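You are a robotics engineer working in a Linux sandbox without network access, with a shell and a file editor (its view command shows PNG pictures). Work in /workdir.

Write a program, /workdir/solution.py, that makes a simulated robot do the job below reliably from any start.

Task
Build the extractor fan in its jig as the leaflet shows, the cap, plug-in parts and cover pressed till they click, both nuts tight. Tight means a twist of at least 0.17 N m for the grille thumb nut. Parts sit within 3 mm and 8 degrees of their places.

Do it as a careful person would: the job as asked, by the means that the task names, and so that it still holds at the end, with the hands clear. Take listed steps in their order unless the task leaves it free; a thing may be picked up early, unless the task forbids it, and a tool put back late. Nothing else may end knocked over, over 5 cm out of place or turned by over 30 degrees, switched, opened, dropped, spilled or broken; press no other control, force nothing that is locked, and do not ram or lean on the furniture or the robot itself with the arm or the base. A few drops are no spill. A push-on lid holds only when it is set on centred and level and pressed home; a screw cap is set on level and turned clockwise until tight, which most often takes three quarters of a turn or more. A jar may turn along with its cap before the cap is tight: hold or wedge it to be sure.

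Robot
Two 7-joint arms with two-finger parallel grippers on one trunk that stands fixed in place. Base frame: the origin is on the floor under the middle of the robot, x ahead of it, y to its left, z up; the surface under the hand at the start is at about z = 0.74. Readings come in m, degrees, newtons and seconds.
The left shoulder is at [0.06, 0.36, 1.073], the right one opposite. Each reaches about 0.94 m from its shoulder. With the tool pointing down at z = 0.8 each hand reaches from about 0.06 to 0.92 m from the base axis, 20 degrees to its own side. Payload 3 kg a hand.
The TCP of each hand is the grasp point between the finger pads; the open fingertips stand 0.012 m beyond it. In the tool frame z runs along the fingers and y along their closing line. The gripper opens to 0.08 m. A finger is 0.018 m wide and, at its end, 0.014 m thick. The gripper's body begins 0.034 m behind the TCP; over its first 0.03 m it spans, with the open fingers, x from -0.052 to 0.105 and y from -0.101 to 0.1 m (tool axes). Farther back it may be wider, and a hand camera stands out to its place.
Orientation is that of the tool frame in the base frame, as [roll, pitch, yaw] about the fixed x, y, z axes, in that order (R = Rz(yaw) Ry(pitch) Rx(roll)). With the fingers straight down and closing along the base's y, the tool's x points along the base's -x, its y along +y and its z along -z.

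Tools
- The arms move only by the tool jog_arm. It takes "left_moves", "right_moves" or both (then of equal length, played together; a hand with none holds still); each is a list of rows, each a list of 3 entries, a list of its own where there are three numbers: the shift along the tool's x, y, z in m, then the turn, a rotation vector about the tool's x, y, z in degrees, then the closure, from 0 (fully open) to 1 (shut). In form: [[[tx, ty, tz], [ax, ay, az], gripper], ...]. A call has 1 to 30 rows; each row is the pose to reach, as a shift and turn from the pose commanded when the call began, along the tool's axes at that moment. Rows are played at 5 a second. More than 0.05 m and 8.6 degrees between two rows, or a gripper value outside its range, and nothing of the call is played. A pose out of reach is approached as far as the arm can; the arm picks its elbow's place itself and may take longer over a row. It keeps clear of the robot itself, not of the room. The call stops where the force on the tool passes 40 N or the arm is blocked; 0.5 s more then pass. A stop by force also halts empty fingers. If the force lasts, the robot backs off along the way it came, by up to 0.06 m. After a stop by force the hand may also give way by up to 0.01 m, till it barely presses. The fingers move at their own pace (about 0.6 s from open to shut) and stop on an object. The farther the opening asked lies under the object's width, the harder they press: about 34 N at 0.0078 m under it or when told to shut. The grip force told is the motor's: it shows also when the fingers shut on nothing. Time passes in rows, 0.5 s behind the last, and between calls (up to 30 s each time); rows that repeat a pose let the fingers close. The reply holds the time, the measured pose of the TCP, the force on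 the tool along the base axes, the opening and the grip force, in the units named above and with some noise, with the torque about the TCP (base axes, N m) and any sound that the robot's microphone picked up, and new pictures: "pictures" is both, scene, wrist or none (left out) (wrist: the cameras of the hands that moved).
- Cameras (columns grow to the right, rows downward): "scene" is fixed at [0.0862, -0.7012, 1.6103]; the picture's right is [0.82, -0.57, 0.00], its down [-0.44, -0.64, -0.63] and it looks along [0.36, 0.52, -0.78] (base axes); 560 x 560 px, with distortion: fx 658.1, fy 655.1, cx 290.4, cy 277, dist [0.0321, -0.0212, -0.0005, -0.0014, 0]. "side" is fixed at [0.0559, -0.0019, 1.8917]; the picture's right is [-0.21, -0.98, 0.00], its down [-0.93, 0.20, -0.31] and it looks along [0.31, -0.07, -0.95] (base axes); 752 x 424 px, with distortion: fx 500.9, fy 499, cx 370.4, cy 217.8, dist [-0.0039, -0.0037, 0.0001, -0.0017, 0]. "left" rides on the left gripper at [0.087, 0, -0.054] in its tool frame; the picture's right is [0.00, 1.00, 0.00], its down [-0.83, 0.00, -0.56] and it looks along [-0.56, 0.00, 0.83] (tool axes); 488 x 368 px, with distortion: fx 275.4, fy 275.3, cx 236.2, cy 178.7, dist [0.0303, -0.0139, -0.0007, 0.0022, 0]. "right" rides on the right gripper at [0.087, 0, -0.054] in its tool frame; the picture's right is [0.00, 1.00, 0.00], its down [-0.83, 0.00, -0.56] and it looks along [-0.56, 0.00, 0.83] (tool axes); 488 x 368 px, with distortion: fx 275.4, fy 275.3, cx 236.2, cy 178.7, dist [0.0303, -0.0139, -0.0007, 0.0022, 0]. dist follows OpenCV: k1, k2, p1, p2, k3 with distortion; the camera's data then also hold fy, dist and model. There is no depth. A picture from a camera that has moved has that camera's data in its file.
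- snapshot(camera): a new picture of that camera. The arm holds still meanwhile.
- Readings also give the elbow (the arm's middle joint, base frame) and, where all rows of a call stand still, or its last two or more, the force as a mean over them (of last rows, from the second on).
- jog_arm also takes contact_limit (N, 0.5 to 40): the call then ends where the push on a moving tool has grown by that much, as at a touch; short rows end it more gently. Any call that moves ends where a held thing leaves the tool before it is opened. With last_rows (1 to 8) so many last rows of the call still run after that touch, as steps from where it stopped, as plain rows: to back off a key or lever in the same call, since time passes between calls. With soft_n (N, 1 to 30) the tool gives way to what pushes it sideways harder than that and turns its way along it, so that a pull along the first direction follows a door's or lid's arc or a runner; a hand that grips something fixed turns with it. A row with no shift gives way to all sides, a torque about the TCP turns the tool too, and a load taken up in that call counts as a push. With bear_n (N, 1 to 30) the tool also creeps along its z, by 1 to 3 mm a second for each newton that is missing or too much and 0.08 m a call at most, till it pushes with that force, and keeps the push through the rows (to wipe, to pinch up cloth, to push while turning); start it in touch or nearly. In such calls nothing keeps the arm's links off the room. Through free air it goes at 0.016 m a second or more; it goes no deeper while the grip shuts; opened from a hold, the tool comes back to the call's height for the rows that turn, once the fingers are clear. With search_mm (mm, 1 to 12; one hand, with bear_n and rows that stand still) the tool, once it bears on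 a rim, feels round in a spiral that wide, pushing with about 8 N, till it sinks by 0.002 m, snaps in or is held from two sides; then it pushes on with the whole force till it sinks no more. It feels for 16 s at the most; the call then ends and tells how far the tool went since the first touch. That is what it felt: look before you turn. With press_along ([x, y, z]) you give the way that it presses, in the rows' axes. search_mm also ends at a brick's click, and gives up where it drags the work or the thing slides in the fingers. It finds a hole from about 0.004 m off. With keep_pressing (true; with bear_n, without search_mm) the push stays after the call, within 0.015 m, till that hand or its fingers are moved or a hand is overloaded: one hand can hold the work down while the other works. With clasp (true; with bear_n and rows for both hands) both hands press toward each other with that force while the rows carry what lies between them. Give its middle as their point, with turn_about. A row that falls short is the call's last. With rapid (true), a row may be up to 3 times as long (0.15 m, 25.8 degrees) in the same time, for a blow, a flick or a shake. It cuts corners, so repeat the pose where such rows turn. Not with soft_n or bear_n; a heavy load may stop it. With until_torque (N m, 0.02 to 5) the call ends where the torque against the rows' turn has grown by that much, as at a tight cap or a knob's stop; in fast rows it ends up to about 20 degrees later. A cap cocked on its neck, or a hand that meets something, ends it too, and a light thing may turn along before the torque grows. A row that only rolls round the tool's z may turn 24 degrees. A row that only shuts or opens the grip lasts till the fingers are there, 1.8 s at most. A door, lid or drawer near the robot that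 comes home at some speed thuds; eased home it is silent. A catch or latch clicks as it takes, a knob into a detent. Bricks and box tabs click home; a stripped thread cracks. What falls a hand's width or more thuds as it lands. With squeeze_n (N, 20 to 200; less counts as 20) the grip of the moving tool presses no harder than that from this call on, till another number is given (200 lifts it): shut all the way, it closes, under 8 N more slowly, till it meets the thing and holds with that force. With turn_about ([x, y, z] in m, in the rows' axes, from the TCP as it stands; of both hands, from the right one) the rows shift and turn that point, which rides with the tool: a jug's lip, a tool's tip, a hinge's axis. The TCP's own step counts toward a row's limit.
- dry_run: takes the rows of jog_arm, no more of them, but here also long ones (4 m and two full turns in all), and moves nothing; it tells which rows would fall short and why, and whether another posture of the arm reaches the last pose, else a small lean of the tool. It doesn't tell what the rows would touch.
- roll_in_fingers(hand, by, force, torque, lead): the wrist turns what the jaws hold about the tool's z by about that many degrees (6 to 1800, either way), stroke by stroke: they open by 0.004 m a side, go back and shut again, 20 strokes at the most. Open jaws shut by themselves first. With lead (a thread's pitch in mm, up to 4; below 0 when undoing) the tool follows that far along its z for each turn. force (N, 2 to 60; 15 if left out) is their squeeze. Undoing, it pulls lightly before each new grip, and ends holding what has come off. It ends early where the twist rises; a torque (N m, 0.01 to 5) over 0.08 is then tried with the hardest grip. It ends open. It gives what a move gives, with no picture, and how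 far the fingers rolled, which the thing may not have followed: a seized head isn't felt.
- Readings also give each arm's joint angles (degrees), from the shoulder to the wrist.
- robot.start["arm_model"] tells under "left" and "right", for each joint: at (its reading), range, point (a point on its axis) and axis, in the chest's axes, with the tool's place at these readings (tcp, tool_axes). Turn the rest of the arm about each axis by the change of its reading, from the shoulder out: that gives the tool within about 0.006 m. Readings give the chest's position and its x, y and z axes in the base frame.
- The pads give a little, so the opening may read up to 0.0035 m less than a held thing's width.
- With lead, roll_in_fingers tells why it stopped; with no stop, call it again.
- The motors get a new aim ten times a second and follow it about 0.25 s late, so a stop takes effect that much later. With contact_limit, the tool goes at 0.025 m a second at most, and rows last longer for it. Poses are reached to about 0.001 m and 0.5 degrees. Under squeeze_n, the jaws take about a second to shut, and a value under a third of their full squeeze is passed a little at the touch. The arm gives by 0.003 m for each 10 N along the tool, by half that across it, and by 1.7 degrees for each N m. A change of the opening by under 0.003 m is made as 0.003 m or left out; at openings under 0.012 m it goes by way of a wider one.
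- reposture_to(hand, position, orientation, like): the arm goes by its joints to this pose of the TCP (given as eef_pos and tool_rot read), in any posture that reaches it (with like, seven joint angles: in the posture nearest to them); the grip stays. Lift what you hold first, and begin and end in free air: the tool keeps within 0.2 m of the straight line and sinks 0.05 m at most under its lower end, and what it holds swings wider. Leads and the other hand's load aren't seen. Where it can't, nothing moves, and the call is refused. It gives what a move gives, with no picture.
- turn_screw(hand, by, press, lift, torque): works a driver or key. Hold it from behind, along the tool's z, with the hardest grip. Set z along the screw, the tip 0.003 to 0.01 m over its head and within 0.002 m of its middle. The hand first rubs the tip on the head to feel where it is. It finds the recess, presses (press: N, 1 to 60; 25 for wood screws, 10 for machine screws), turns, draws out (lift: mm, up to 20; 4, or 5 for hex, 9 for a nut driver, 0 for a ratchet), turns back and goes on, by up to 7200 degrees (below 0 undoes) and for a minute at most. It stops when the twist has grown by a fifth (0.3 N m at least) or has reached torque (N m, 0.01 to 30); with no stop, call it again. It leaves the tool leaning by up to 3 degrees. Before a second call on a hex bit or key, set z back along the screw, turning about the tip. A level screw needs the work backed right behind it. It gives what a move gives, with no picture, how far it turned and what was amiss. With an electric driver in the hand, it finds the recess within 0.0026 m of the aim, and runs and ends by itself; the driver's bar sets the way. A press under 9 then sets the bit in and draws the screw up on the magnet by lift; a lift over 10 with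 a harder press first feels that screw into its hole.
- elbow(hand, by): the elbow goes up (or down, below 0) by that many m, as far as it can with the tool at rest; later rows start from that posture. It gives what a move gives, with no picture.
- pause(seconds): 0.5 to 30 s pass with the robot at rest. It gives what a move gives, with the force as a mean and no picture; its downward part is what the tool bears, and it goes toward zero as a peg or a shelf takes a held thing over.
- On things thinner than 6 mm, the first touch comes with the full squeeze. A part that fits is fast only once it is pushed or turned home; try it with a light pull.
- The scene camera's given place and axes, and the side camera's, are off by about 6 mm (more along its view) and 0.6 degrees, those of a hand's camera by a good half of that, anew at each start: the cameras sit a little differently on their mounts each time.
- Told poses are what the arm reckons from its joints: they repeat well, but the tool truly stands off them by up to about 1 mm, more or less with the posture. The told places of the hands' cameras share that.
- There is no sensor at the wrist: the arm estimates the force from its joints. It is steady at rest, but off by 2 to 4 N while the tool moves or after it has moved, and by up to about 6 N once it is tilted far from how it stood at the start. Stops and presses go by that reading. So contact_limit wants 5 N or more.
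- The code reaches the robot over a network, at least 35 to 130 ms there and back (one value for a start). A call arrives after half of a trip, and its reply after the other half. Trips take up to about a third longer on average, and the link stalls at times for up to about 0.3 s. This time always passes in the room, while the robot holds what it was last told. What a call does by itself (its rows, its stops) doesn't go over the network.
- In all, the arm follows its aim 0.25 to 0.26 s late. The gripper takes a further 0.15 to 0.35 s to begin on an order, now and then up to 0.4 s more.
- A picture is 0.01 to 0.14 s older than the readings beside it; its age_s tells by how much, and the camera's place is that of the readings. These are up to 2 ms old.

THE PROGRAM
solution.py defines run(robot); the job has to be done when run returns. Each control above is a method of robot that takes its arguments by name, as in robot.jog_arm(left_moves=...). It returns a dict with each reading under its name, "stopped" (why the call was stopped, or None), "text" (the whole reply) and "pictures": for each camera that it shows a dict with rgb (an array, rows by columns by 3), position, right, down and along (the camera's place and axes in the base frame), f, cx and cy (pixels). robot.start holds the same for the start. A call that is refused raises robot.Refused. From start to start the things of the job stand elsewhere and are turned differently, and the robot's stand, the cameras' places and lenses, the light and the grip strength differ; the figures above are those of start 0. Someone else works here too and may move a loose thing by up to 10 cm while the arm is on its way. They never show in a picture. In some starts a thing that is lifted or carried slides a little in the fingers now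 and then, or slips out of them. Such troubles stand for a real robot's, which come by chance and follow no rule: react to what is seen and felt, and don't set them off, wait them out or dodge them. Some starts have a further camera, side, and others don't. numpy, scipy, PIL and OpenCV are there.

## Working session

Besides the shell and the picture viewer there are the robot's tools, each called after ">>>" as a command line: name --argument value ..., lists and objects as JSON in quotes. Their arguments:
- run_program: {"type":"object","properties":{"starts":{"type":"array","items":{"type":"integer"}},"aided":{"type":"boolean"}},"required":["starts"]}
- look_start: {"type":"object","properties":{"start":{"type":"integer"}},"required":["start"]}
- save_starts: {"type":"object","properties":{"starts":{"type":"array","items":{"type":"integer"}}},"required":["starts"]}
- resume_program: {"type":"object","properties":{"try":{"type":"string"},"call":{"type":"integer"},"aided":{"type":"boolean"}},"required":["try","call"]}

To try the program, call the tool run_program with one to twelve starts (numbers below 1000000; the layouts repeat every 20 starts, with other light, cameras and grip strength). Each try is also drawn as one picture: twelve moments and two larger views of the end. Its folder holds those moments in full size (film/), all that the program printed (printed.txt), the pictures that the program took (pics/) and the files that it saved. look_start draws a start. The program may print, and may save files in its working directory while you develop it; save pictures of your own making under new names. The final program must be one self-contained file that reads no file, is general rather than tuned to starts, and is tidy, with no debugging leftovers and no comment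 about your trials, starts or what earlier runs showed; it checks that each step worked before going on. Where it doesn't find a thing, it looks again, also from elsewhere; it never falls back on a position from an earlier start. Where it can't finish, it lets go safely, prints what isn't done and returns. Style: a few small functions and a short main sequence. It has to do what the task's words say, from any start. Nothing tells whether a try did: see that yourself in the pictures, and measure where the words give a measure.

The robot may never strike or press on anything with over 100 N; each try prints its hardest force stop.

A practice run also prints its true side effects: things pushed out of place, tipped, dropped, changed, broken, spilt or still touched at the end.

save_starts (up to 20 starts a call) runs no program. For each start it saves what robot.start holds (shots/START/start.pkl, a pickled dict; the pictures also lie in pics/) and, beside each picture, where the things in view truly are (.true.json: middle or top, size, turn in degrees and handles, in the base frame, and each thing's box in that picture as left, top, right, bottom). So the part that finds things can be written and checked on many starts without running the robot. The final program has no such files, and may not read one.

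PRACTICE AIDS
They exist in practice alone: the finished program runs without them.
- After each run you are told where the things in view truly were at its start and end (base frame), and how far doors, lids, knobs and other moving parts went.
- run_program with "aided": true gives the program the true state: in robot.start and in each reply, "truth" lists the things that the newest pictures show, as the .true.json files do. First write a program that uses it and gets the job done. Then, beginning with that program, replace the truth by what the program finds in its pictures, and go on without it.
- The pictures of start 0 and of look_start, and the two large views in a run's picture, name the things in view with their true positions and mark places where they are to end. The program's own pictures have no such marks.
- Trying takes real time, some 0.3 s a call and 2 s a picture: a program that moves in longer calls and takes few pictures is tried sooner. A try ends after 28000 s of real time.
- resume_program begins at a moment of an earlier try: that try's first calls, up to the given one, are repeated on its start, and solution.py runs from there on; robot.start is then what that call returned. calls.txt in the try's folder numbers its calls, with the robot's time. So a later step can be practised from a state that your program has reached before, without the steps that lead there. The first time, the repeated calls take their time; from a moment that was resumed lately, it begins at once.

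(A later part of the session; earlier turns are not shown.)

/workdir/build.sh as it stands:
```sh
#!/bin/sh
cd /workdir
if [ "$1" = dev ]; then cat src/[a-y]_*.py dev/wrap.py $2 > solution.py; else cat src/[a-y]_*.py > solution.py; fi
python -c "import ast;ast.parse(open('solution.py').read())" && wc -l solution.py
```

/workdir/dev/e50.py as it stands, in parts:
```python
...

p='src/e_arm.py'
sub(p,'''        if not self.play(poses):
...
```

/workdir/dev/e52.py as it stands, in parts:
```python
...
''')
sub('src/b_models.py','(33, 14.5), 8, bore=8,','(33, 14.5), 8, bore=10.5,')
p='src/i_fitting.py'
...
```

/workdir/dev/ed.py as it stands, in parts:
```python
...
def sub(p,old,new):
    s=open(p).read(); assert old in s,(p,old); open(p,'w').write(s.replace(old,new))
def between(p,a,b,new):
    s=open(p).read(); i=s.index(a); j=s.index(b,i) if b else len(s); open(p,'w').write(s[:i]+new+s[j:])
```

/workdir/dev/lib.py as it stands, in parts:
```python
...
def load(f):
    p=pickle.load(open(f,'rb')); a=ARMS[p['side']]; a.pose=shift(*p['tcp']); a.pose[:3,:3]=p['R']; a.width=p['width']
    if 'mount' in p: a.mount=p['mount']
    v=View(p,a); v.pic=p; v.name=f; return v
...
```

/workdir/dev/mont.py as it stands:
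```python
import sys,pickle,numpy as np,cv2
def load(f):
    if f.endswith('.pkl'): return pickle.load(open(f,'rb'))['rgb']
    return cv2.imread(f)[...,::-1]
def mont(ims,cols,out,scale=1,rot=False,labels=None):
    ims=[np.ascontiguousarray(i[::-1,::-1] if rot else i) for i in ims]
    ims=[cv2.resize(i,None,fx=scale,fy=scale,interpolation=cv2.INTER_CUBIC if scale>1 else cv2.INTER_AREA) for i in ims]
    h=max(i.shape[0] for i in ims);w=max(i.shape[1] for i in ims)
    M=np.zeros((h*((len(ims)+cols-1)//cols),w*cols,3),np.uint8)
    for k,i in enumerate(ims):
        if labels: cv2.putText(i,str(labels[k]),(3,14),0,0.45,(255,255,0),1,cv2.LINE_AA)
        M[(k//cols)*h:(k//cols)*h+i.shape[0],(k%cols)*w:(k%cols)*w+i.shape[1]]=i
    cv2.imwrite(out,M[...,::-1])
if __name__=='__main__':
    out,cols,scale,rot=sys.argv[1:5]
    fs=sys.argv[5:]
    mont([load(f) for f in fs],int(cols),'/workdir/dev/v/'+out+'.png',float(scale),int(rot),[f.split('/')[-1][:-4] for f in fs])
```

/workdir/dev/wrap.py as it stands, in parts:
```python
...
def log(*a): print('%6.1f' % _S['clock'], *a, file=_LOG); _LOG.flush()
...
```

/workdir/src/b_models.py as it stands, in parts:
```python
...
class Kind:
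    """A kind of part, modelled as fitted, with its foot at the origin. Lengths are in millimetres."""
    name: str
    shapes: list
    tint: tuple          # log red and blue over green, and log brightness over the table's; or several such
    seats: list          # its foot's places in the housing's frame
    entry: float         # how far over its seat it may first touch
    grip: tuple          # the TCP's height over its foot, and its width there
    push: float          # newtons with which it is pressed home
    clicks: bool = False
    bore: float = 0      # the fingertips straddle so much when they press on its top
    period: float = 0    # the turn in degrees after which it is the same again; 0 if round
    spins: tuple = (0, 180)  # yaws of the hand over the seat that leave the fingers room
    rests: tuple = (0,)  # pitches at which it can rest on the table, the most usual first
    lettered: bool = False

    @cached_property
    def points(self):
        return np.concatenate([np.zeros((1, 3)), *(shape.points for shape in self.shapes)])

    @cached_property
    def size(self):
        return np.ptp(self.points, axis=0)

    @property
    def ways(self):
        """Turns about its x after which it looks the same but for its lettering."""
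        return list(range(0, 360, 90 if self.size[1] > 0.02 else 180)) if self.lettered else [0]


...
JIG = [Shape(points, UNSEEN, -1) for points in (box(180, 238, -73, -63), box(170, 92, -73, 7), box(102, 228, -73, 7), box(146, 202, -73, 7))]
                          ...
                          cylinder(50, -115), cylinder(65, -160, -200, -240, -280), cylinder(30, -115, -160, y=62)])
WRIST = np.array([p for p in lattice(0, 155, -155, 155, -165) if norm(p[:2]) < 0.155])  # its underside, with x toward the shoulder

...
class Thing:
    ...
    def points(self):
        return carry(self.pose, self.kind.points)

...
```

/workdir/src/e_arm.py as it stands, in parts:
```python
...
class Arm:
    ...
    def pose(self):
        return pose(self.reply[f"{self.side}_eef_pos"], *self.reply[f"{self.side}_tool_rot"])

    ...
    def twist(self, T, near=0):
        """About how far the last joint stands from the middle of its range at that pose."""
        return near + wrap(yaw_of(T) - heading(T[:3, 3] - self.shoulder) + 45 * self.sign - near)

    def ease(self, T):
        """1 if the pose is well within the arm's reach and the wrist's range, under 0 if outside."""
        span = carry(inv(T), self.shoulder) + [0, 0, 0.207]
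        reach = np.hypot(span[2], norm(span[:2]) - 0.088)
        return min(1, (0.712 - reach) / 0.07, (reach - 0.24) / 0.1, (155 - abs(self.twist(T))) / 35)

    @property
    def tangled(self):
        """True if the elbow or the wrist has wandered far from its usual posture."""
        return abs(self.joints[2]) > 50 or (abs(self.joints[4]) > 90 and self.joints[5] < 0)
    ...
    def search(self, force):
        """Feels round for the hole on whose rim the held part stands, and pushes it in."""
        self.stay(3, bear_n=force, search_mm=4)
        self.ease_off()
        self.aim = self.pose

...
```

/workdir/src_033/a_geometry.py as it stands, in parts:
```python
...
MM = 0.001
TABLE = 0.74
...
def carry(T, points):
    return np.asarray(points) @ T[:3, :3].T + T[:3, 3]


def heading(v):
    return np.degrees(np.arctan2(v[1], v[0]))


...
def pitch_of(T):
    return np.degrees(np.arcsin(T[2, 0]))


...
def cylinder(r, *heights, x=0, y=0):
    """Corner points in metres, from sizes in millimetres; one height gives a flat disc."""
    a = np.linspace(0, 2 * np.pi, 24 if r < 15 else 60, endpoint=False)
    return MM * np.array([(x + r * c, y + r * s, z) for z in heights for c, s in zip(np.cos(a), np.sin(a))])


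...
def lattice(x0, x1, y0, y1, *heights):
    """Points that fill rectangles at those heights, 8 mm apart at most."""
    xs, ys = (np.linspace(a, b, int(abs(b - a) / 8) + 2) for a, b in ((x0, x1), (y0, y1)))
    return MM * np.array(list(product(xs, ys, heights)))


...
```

```bash
cd /workdir/dev && cat > d49.py <<'EOF'
from lib import *
import re
start=pickle.load(open('../shots/0/start.pkl','rb'))
def fk(side,q):
    m=start['arm_model'][side]; T=np.eye(4); out=[]
    for at,p,a,qq in zip(m['at'],m['point'],m['axis'],q):
        p=np.array(p)+start['chest position']; a=np.array(a)
        out.append((carry(T,p),T[:3,:3]@a))
        R=np.eye(4); R[:3,:3]=Rotation.from_rotvec(a*(qq-at),degrees=True).as_matrix(); R[:3,3]=p-R[:3,:3]@p; T=T@R
    return out
R=[]
for a in sys.argv[1:]:
  for f in sorted(glob.glob('../runs/%s*/log.txt'%a)):
    for l in open(f):
        m=re.search(r'\. ([lr]) (\S+) +\[(.*?)\] \[(.*?)\] w.* q \[(.*?)\](.*)',l)
        if m and m.group(2).startswith(('follow','feel')):
            T=pose(np.array(m.group(3).split(),float)*MM,*map(float,m.group(4).split(','))); s=1 if m.group(1)=='l' else -1
            if T[2,3]>0.83: continue
            side='left' if s>0 else 'right'; q=np.array(m.group(5).split(),float); J=fk(side,q)
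            p6,a6=J[5]; 
            sh=np.array([0.06,.36*s,1.073]); w=pose(yaw=heading(carry(inv(T),sh))); low=carry(T@w,WRIST)[:,2].min()-TABLE
            # wrist centre: on axis 6 nearest to axis 5
            p5,a5=J[4]; t=np.linalg.lstsq(np.c_[a6,-a5],p5-p6,rcond=None)[0]; c=p6+t[0]*a6
            R.append((f[8:20],l[:6],m.group(1),round(low*1e3),np.round((c[2]-TABLE)*1e3),np.round(a6[2],2),np.round((c[2]+0.13*a6[2]-TABLE)*1e3),np.round((c[2]-0.13*a6[2]-TABLE)*1e3),round(pitch_of(T)),q.astype(int).tolist(),'LEANT' if 'leant' in m.group(6) else ''))
for key in (6,7):
    print('by',key); seen=set()
    for r in sorted(R,key=lambda r:r[key]):
        k=(r[0],int(float(r[1])/8))
        if k not in seen:
            seen.add(k); print(*r)
        if len(seen)>13: break
print([r for r in R if r[-1]])
low=np.array([r[3] for r in R if r[8]>45]); print(len(low),np.percentile(low,[0,10,25,50,75,90]))
EOF
OMP_NUM_THREADS=1 python d49.py 030 031 033 037 039; cat lib.py | head -20
```

```text
by 6
030_start145  431.3 r 2 109.0 -0.63 27.0 192.0 52 [52, 67, -45, 123, 16, -26, -126] 
037_start171  360.1 r 17 150.0 -0.78 48.0 251.0 52 [69, 71, -56, 140, 29, 17, -92] 
039_start185 2962.5 r 6 150.0 -0.79 48.0 253.0 52 [79, 73, -57, 140, -4, -25, -90] 
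037_start178  379.8 r 9 158.0 -0.78 56.0 260.0 52 [101, 69, -55, 151, 4, -16, -85] 
037_start171  357.8 r 29 161.0 -0.79 58.0 264.0 52 [70, 71, -58, 141, 28, 18, -93] 
033_start165  602.9 r 3 163.0 -0.78 61.0 265.0 52 [61, 80, -63, 128, -19, -32, -82] 
039_start185 2959.6 r 22 167.0 -0.79 64.0 270.0 52 [80, 71, -59, 141, -5, -24, -91] 
030_start145  434.5 r 41 147.0 -0.63 65.0 229.0 52 [55, 61, -48, 129, 14, -25, -128] 
031_start148  513.2 r 11 168.0 -0.76 69.0 266.0 52 [88, 73, -60, 141, -14, -19, -76] 
037_start179  449.6 r 4 166.0 -0.75 69.0 264.0 52 [75, 77, -62, 131, -22, -22, -74] 
037_start181  445.8 r 1 172.0 -0.75 74.0 270.0 52 [71, 82, -65, 131, -24, -30, -70] 
039_start190 1505.8 r 18 173.0 -0.74 77.0 270.0 52 [68, 63, -56, 136, 2, 22, -71] 
039_start183  850.4 r 51 177.0 -0.74 81.0 273.0 51 [76, 61, -56, 153, 5, -32, -108] 
031_start148  510.4 r 28 184.0 -0.77 84.0 283.0 52 [89, 71, -62, 143, -15, -19, -77] 
by 7
031_start154  710.6 l 10 110.0 0.63 192.0 28.0 52 [46, 61, -40, 147, 36, -31, -127] 
039_start190 1300.2 l 18 145.0 0.79 249.0 42.0 52 [82, 77, -58, 138, 38, 29, -93] 
039_start183  583.8 l 23 150.0 0.78 251.0 49.0 52 [60, 74, -57, 117, 15, 7, -100] LEANT
039_start183 1275.3 l 13 164.0 0.78 265.0 63.0 52 [54, 70, -56, 117, -10, 4, -81] 
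031_start154  713.3 l 48 144.0 0.61 223.0 66.0 52 [52, 55, -44, 152, 37, -29, -130] 
039_start183  584.6 l 50 180.0 0.77 280.0 80.0 52 [62, 70, -59, 119, 13, 8, -102] LEANT
039_start188  791.0 l 13 174.0 0.71 266.0 81.0 52 [64, 62, -53, 125, -4, 32, -65] 
039_start185 1143.9 l 52 183.0 0.77 282.0 83.0 52 [79, 63, -58, 154, 3, -33, -104] 
039_start185 1145.5 l 52 183.0 0.77 282.0 83.0 52 [79, 63, -58, 154, 3, -33, -104] 
033_start152  630.2 l 20 188.0 0.67 274.0 101.0 52 [71, 56, -53, 133, -8, 31, -59] 
039_start188  822.5 l 13 188.0 0.62 269.0 108.0 52 [56, 54, -48, 125, -22, 33, -52] 
031_start148  306.8 l 13 191.0 0.58 266.0 115.0 52 [88, 55, -23, 94, -40, 55, -48] 
030_start143  555.2 l 92 183.0 0.5 249.0 118.0 -30 [50, 78, -64, 112, 53, 52, 81] 
037_start180  266.5 l 83 170.0 0.4 222.0 119.0 -30 [63, 43, -40, 150, -16, -32, 53] 
[('031_start149', ' 818.6', 'l', 110, np.float64(197.0), np.float64(0.41), np.float64(251.0), np.float64(143.0), -30, [80, 76, -64, 109, 56, 39, 54], 'LEANT'), ('031_start149', ' 819.8', 'l', 108, np.float64(197.0), np.float64(0.4), np.float64(249.0), np.float64(145.0), -30, [80, 76, -64, 109, 57, 39, 54], 'LEANT'), ('031_start149', ' 820.6', 'l', 128, np.float64(214.0), np.float64(0.39), np.float64(264.0), np.float64(163.0), -30, [80, 74, -65, 110, 56, 40, 54], 'LEANT'), ('039_start183', ' 583.8', 'l', 23, np.float64(150.0), np.float64(0.78), np.float64(251.0), np.float64(49.0), 52, [60, 74, -57, 117, 15, 7, -100], 'LEANT'), ('039_start183', ' 584.6', 'l', 50, np.float64(180.0), np.float64(0.77), np.float64(280.0), np.float64(80.0), 52, [62, 70, -59, 119, 13, 8, -102], 'LEANT')]
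769 [  1.  19.  39.  56.  80. 116.]
import sys,pickle,glob,types,time
for f in sorted(glob.glob('/workdir/src/[a-y]_*.py')): exec(compile(open(f).read(),f,'exec'))
from mont import mont
np.set_printoptions(precision=2,suppress=True,linewidth=220)
ARMS={s:types.SimpleNamespace(mount=np.eye(4),side=s) for s in ('left','right')}
def load(f):
    p=pickle.load(open(f,'rb')); a=ARMS[p['side']]; a.pose=shift(*p['tcp']); a.pose[:3,:3]=p['R']; a.width=p['width']
    if 'mount' in p: a.mount=p['mount']
    v=View(p,a); v.pic=p; v.name=f; return v
def draw(view,bodies,z=3,crop=None,only=None):
    im=cv2.resize((255*(view.pic['rgb']/255.)**.65).astype('u1'),None,fx=z,fy=z,interpolation=cv2.INTER_CUBIC)
    m=outline_marks(view,bodies); at=mark_pixels(view,bodies,m); e,w=nearest_edges(view,at,m,2)
    for u,q,s in zip(at,e,w):
        cv2.circle(im,tuple(int(round(c)) for c in (u+.5)*z-.5),1 if z>2 else 0,(0,255,0) if norm(u-q)<1.2 and s>.2 else (255,0,0),-1)
    if crop:
        if only is not None: at=at[m[:,0]==only]
        c=((at.min(0)+at.max(0))/2*z).astype(int); im=cv2.getRectSubPix(im,(crop,crop),(float(c[0]),float(c[1])))
    return im
NAMES={'motor':'fan motor','impeller':'fan impeller','spacer':'grille spacer','grille':'fan grille','thumb nut':'grille thumb nut'}
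def tname(k): return NAMES.get(k.name,k.name)
```

```bash
cd /workdir && grep -n -B12 -A8 "leant on something, up to 22" runs/039_start183/log.txt | cut -c1-260; grep "CAL" runs/039_start183/log.txt | tail -1; cd dev; cat > /tmp/t.py <<'EOF'
exec(open('d49.py').read().split('R=[]')[0])
J=fk('left',[60, 74, -57, 117, 15, 7, -100])
for p,a in J: print(p*1e3,a)
f=sorted(glob.glob('../runs/039_start183/v*.pkl'))[20]; p=pickle.load(open(f,'rb')); print(p['housing'][:3,3],heading(p['housing'][:,0]),p['leaflet'][:3,3],heading(p['leaflet'][:,0]))
print(carry(p['housing'],JIG[0].points[:4])*1e3)
EOF
cp /tmp/t.py t_.py; python t_.py; rm t_.py
```

```text
335- 566.0 PLAN fetch 2 left [700.35 355.63 756.5 ] twist -75 pitch -30 ease 1.00 bonus 0.00 
336- 570.3    . l follow<route<approach        [699.9 355.  802.1] [179.9, 29.8, 59.7] w29.6 F [0.2, -1.4, 1.1] miss [-0.5 -0.6  0.6] q [   5   48  -13   87   36   70 -146] 
337- 571.1    . l stay<view<sight              [700.  355.4 801.3] [-180.0, 29.9, 59.9] w29.6 F [-0.1, -1.6, 0.7] miss [-0.2 -0.1 -0.3] q [   5   48  -13   87   36   70 -146] 
338- 571.1 SIGHT v081 shaft cap like 0.37 n 28 hits [0.77 0.6 ] up 0 moved [-0.92 -0.07] err [ 0.7  0.3 -0.1] yaw -26.0 tilt 85
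339- 574.6    . l follow<go<take               [699.5 355.4 782.1] [-180.0, 29.9, 59.9] w29.6 F [-0.9, -0.4, 2.0] miss [ 0.  -0.1  0.6] q [   4   50  -13   87   37   68 -147] 
340- 576.4    . l feel<take<fetch              [699.7 356.  756.2] [-180.0, 29.9, 59.9] w29.6 F [-0.3, -0.4, 1.5] miss [ 0.2  0.5 -0.3] q [   4   53  -12   85   37   67 -147] 
341- 577.8    . l stay<set_fingers<take        [699.7 356.1 756.1] [-180.0, 30.4, 59.9] w18.1 F [-0.4, 0.0, 1.1] miss [ 0.2  0.6 -0.4] q [   4   53  -12   85   37   67 -148] 
342- 578.6    . l stay<view<measure_grip       [699.7 356.1 756.1] [-180.0, 30.4, 59.9] w18.1 F [-0.4, -0.2, 1.2] miss [ 0.2  0.6 -0.4] q [   4   53  -12   85   37   67 -148] 
343- 578.6 GRIP v082 shaft cap [-0.21  0.12  0.  ] hit 0.41 err [0.6 1.1 0. ] yaw -27.0 tilt 85
344- 578.6 PLAN set_down 366 left [693.55 416.01 759.21] twist -80 pitch 52 ease 1.00 bonus -0.01 
345- 580.2    . l follow<go<route              [699.8 355.9 808.3] [-180.0, 30.4, 59.9] w18.1 F [-0.4, 0.5, 1.1] miss [ 0.3  0.4 -0. ] q [   5   48  -14   87   37   71 -146] 
346- 583.0    . l follow<route<set_down        [694.  415.4 808.3] [-179.8, -52.0, 60.0] w18.1 F [-0.8, -0.2, 1.1] miss [ 0.4 -0.6 -0. ] q [  62   70  -59  119   12    8 -101] 
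347: 583.8    . l follow<go<route              [694.9 418.6 776.8] [179.8, -52.0, 60.6] w18.1 F [-1.4, 0.3, 0.8] miss [1.3 2.6 2.6] q [  60   74  -57  117   15    7 -100] the left forearm leant on something, up to 22 N
348- 583.8 SETBACK Setback the left hand was stopped on its way
349- 584.6    . l follow<go<route              [692.7 416.4 804.5] [-179.6, -51.8, 59.9] w18.1 F [-0.4, 0.6, -0.2] miss [-2.2 -2.2 -3.8] q [  62   70  -59  119   13    8 -102] the left forearm leant on something, up to 25 N
350- 586.7    . l untangle<park<free_hands     [ 692.1  415.8 1101.3] [-179.6, -51.9, 60.0] w18.1 F [-0.5, 0.7, -1.6] miss [-0.6 -0.6  1.3] q [  81   48  -89  121    5   30 -119] 
351- 591.0    . l untangle<park<free_hands     [ 449.8  540.4 1099.9] [-179.9, 0.0, 180.0] w18.1 F [-0.2, -1.4, 1.0] miss [-242.9  124.    -0.1] q [ -5 -23 -18 137  -8  65 -19] 
352- 591.0 PLAN set_down 613 left [493.76 563.88 756.05] twist 20 pitch -30 ease 1.00 bonus -0.01 
353- 594.1    . l follow<route<set_down        [494.2 564.  807.1] [179.8, 30.2, 179.6] w18.1 F [-0.7, 0.7, 1.3] miss [ 0.4  0.1 -0.2] q [   5   22  -25  139  116   19 -129] 
354- 594.9    . l follow<go<route              [493.8 564.1 771.3] [179.7, 30.2, -179.9] w18.1 F [-1.5, -0.4, 0.6] miss [0.  0.2 0.3] q [   6   29  -26  136  124   23 -134] 
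355- 597.6    . l feel<set_down<free_hands     [494.  564.2 756.2] [179.7, 30.1, -180.0] w18.1 F [-0.8, 0.1, 1.4] miss [0.2 0.3 5.2] q [   6   31  -26  135  126   24 -136] stopped in row 10 (left hand): the force on the tool changed by as much as was asked; th
 108.8 CAL right 18 (array([-1.09,  0.97,  0.  ,  0.  ,  0.  , -0.08, -1.13,  0.24, -0.71,  0.06,  0.03, -0.28]), array([0.93, 0.  ])) [444.55 100.42 813.  ]
[  60.3  360.  1073. ] [ 0.  0. -1.]
[  60.3  360.  1073. ] [0.87 0.5  0.  ]
[ 212.19   96.98 1160.1 ] [-0.48  0.83 -0.28]
[ 278.35  120.82 1116.92] [0.36 0.47 0.81]
[534.05 314.56 890.39] [-0.5  -0.64  0.59]
[534.05 314.56 890.39] [0.14 0.61 0.78]
[655.73 354.1  837.22] [-0.39 -0.69  0.61]
[0.45 0.1  0.81] 0.010421442163102111 [ 0.66 -0.01  0.74] 1.7500000000000002
[[355.67 -19.58 740.  ]
 [355.63 218.42 740.  ]
 [535.67 -19.54 740.  ]
 [535.63 218.46 740.  ]]
```

```bash
cd /workdir/dev && OMP_NUM_THREADS=1 timeout 570 python d40.py 030 031 037 > /tmp/plan_before.txt; cp -r ../src ../src_039; cat /tmp/plan_before.txt | grep -v "was" | cut -c1-200; cat ed.py
```

```text
030_start136:1 MOVE nut b-0.00 p20 r, |, MOVE sensor b0.00 p-0 r, MOVE block b-0.00 p-10 r
030_start137:1 |, MOVE sensor b-0.00 p20 r, MOVE module b0.00 p-0 r, MOVE block b0.00 p-0 r
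030_start138:1 |, MOVE module b0.00 p-20 r, MOVE block b0.00 p-0 r
030_start139:1 |, MOVE block b0.00 p-0 r, MOVE spacer b-0.00 p20 r
030_start140:1 |, MOVE sensor b-0.16 p-30 l, MOVE module b0.00 p10 r, MOVE spacer b0.00 p-20 r
030_start141:1 |, MOVE sensor b0.00 p-0 r, MOVE block b0.00 p45 r, MOVE cover SLIDE [26. 97.] p-0 l, MOVE nut b0.00 p-30 r
030_start142:1 |, MOVE sensor b0.00 p-0 l, MOVE module b0.00 p-0 l, MOVE block b0.00 p30 r, MOVE nut b0.00 p-30 r
030_start143:1 |, MOVE impeller b0.00 p45 l, MOVE sensor b0.00 p-0 l, MOVE module b0.00 p-0 l, MOVE block b-0.30 p20 l, MOVE nut b-0.00 p20 l
030_start144:1 |, MOVE sensor b0.00 p-0 r, MOVE block b0.00 p-0 r
030_start145:1 |, MOVE module b-0.24 p30 r
030_start146:1 |, MOVE sensor b0.00 p-0 l, MOVE block b0.00 p30 r
030_start147:1 |, MOVE module b0.00 p10 r, MOVE block b0.00 p10 l
031_start148:1 |, MOVE cap b0.00 p-20 l, MOVE block b0.00 p30 r, MOVE cover b-0.08 p45 r
031_start149:1 |, MOVE cap b-0.00 p20 r, MOVE sensor b0.00 p-0 r, MOVE module b0.00 p-20 r, MOVE block b0.00 p-0 r, MOVE capacitor b0.00 p-20 r
031_start150:1 |, MOVE sensor b0.00 p-0 l, MOVE module b-0.00 p-10 r, MOVE nut b0.00 p30 r
031_start151:1 |, MOVE sensor b-0.24 p-30 r, MOVE module b0.00 p10 l, MOVE block b-0.00 p-10 r
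031_start152:1 |, MOVE cap b-0.00 p20 r, MOVE sensor b-0.00 p20 l, MOVE module b-0.00 p-10 r, MOVE block b0.00 p-0 r, MOVE nut b0.00 p-20 r
031_start153:1 MOVE nut b-0.00 p20 r, |, MOVE sensor b0.00 p-0 r, MOVE module b0.00 p-0 r, MOVE block b-0.00 p20 l
031_start154:1 |, MOVE sensor b-0.00 p20 l, MOVE module b-0.00 p20 l, MOVE nut b0.00 p-30 r, MOVE nut b0.00 p-30 r
031_start155:1 |, MOVE sensor b0.00 p-0 r, MOVE block b0.00 p30 l, MOVE capacitor b-0.00 p20 r
031_start156:1 MOVE nut b-0.00 p20 r, |, MOVE sensor b0.00 p-0 r, MOVE block b-0.00 p-10 r
031_start157:1 |, MOVE sensor b-0.00 p20 r, MOVE module b0.00 p-0 r, MOVE block b0.00 p-0 r
031_start158:1 |, MOVE module b0.00 p-20 r, MOVE block b0.00 p-0 r
031_start159:1 |, MOVE block b0.00 p-0 r, MOVE spacer b-0.00 p20 r
037_start171:1 |, MOVE sensor b-0.24 p-30 r, MOVE module b0.00 p10 l, MOVE block b-0.00 p-10 r
037_start172:1 |, MOVE cap b-0.00 p20 r, MOVE sensor b0.00 p10 r, MOVE module b-0.00 p-10 r, MOVE block b0.00 p-0 r, MOVE nut b0.00 p-20 r
037_start173:1 MOVE nut b-0.00 p20 r, |, MOVE sensor b0.00 p-0 r, MOVE module b0.00 p-0 r, MOVE block b-0.00 p20 l
037_start174:1 |, MOVE sensor b-0.00 p20 l, MOVE module b-0.00 p-10 l, MOVE nut b0.00 p-30 r, MOVE nut b0.00 p-30 r
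037_start175:1 |, MOVE sensor b0.00 p-0 r, MOVE module b0.00 p-0 r, MOVE block b0.00 p30 l, MOVE capacitor b-0.00 p20 r
037_start176:1 MOVE nut b-0.00 p20 r, |, MOVE sensor b0.00 p-0 r, MOVE block b-0.00 p-10 r
037_start177:1 |, MOVE sensor b-0.00 p20 r, MOVE module b0.00 p-0 r, MOVE block b0.00 p-0 r
037_start178:1 |, MOVE module b0.00 p-20 r, MOVE block b0.00 p-0 r
037_start179:1 |, MOVE block b0.00 p-0 r, MOVE spacer b-0.00 p20 r
037_start180:1 |, MOVE sensor b-0.24 p20 l, MOVE module b-0.00 p20 r, MOVE spacer b0.00 p-30 r
037_start181:1 |, MOVE sensor b0.00 p-0 r, MOVE module b0.00 p-0 r, MOVE block b0.00 p45 r, MOVE cover SLIDE [26. 97.] p-0 l, MOVE nut b0.00 p-30 r
037_start182:1 |, MOVE sensor b0.00 p-0 l, MOVE module b0.00 p-0 l, MOVE block b0.00 p30 r, MOVE nut b0.00 p-20 r
import os
os.chdir('/workdir')
def sub(p,old,new):
    s=open(p).read(); assert old in s,(p,old); open(p,'w').write(s.replace(old,new))
def between(p,a,b,new):
    s=open(p).read(); i=s.index(a); j=s.index(b,i) if b else len(s); open(p,'w').write(s[:i]+new+s[j:])
```

```bash
cd /workdir/dev && cat > d50.py <<'EOF'
from lib import *
import re,collections
C=collections.Counter()
for a in sys.argv[1:]:
  for f in sorted(glob.glob('../runs/%s*/log.txt'%a)):
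    for l in open(f):
        m=re.search(r'\. ([lr]) (\S+) +\[(.*?)\] \[(.*?)\] w.* q \[(.*?)\](.*)',l)
        if m and m.group(2).startswith(('stay<view','feel')):
            T=pose(np.array(m.group(3).split(),float)*MM,*map(float,m.group(4).split(','))); s=1 if m.group(1)=='l' else -1
            span=carry(inv(T),[0.06,.36*s,1.073])+[0,0,.207]; r=norm(span[:2])-.088; reach=np.hypot(span[2],r)
            pred=np.degrees(np.arctan2(r,-span[2]))-np.degrees(np.arccos(np.clip((reach**2+.393**2-.327**2)/(2*reach*.393),-1,1)))-12
            if pred<-17: C[m.group(2),int(pred//8*8),round(pitch_of(T)/10)*10]+=1
for k in sorted(C): print(k,C[k])
EOF
python d50.py 030 031 033 037
```

```text
('feel<set_down<fetch', -64, 50) 1
('feel<set_down<fetch', -56, 50) 6
('feel<set_down<fetch', -48, 50) 3
('feel<set_down<fetch', -40, 50) 1
('feel<set_down<fetch', -32, 50) 5
('feel<set_down<fetch', -24, 50) 7
('feel<set_down<move_aside', -32, -30) 4
('feel<set_down<move_aside', -24, -30) 1
('feel<set_down<move_aside', -24, 20) 1
('feel<take<fetch', -40, -30) 4
('feel<take<fetch', -32, -30) 7
('feel<take<fetch', -24, -30) 3
('stay<view<measure_grip', -40, -30) 3
('stay<view<measure_grip', -32, -30) 7
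('stay<view<measure_grip', -24, -30) 3
('stay<view<sight', -48, -30) 2
('stay<view<sight', -40, -30) 4
('stay<view<sight', -32, -30) 9
('stay<view<sight', -24, -30) 27
```

```bash
cd /workdir/dev && cat > e60.py <<'EOF'
from ed import *
between('src/e_arm.py','    def ease(self, T):','    @property\n    def tangled','''    def ease(self, T):
        """1 if the pose is well within the arm's reach and the wrist's range, little if the wrist must flip over, under 0 if outside."""
        span = carry(inv(T), self.shoulder) + [0, 0, 0.207]
        across = norm(span[:2]) - 0.088
        reach = np.hypot(span[2], across)
        bend = np.degrees(np.arctan2(across, -span[2]) - np.arccos(min((reach ** 2 + 0.0475) / (0.786 * reach), 1)))
        return min(1, (0.712 - reach) / 0.07, (reach - 0.24) / 0.1, max(1 + bend / 20, 0.2), (155 - abs(self.twist(T))) / 35)

''')
sub('src/b_models.py','''WRIST = np.array([p for p in lattice(0, 155, -155, 155, -165) if norm(p[:2]) < 0.155])  # its underside, with x toward the shoulder''',
'''WRIST = np.array([p for p in np.r_[lattice(0, 155, -155, 155, -165), cylinder(154, -190, -215, -240)]
                  if norm(p[:2]) < 0.155 and p[0] >= 0])  # with x toward the shoulder''')
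EOF
python e60.py && OMP_NUM_THREADS=1 timeout 570 python d40.py 030 031 037 > /tmp/plan_after.txt; diff <(grep -v was /tmp/plan_before.txt) <(grep -v was /tmp/plan_after.txt) | cut -c1-200
```

```text
(no output)
```

```bash
cd /workdir && diff -r src_039 src; wc -l /tmp/plan_before.txt /tmp/plan_after.txt; grep -c '!!!' /tmp/plan_after.txt; diff /tmp/plan_before.txt /tmp/plan_after.txt | head
```

```text
diff -r src_039/b_models.py src/b_models.py
102c102,103
< WRIST = np.array([p for p in lattice(0, 155, -155, 155, -165) if norm(p[:2]) < 0.155])  # its underside, with x toward the shoulder
---
> WRIST = np.array([p for p in np.r_[lattice(0, 155, -155, 155, -165), cylinder(154, -190, -215, -240)]
>                   if norm(p[:2]) < 0.155 and p[0] >= 0])  # with x toward the shoulder
diff -r src_039/e_arm.py src/e_arm.py
39c39
<         """1 if the pose is well within the arm's reach and the wrist's range, under 0 if outside."""
---
>         """1 if the pose is well within the arm's reach and the wrist's range, little if the wrist must flip over, under 0 if outside."""
41,42c41,44
<         reach = np.hypot(span[2], norm(span[:2]) - 0.088)
<         return min(1, (0.712 - reach) / 0.07, (reach - 0.24) / 0.1, (155 - abs(self.twist(T))) / 35)
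---
>         across = norm(span[:2]) - 0.088
>         reach = np.hypot(span[2], across)
>         bend = np.degrees(np.arctan2(across, -span[2]) - np.arccos(min((reach ** 2 + 0.0475) / (0.786 * reach), 1)))
>         return min(1, (0.712 - reach) / 0.07, (reach - 0.24) / 0.1, max(1 + bend / 20, 0.2), (155 - abs(self.twist(T))) / 35)
  37 /tmp/plan_before.txt
  37 /tmp/plan_after.txt
  74 total
0
```

```bash
cd /workdir && ./build.sh dev && df -h /workdir | tail -1
```

```text
1511 solution.py
/dev/vda        252G   12G   70G  15% /
```

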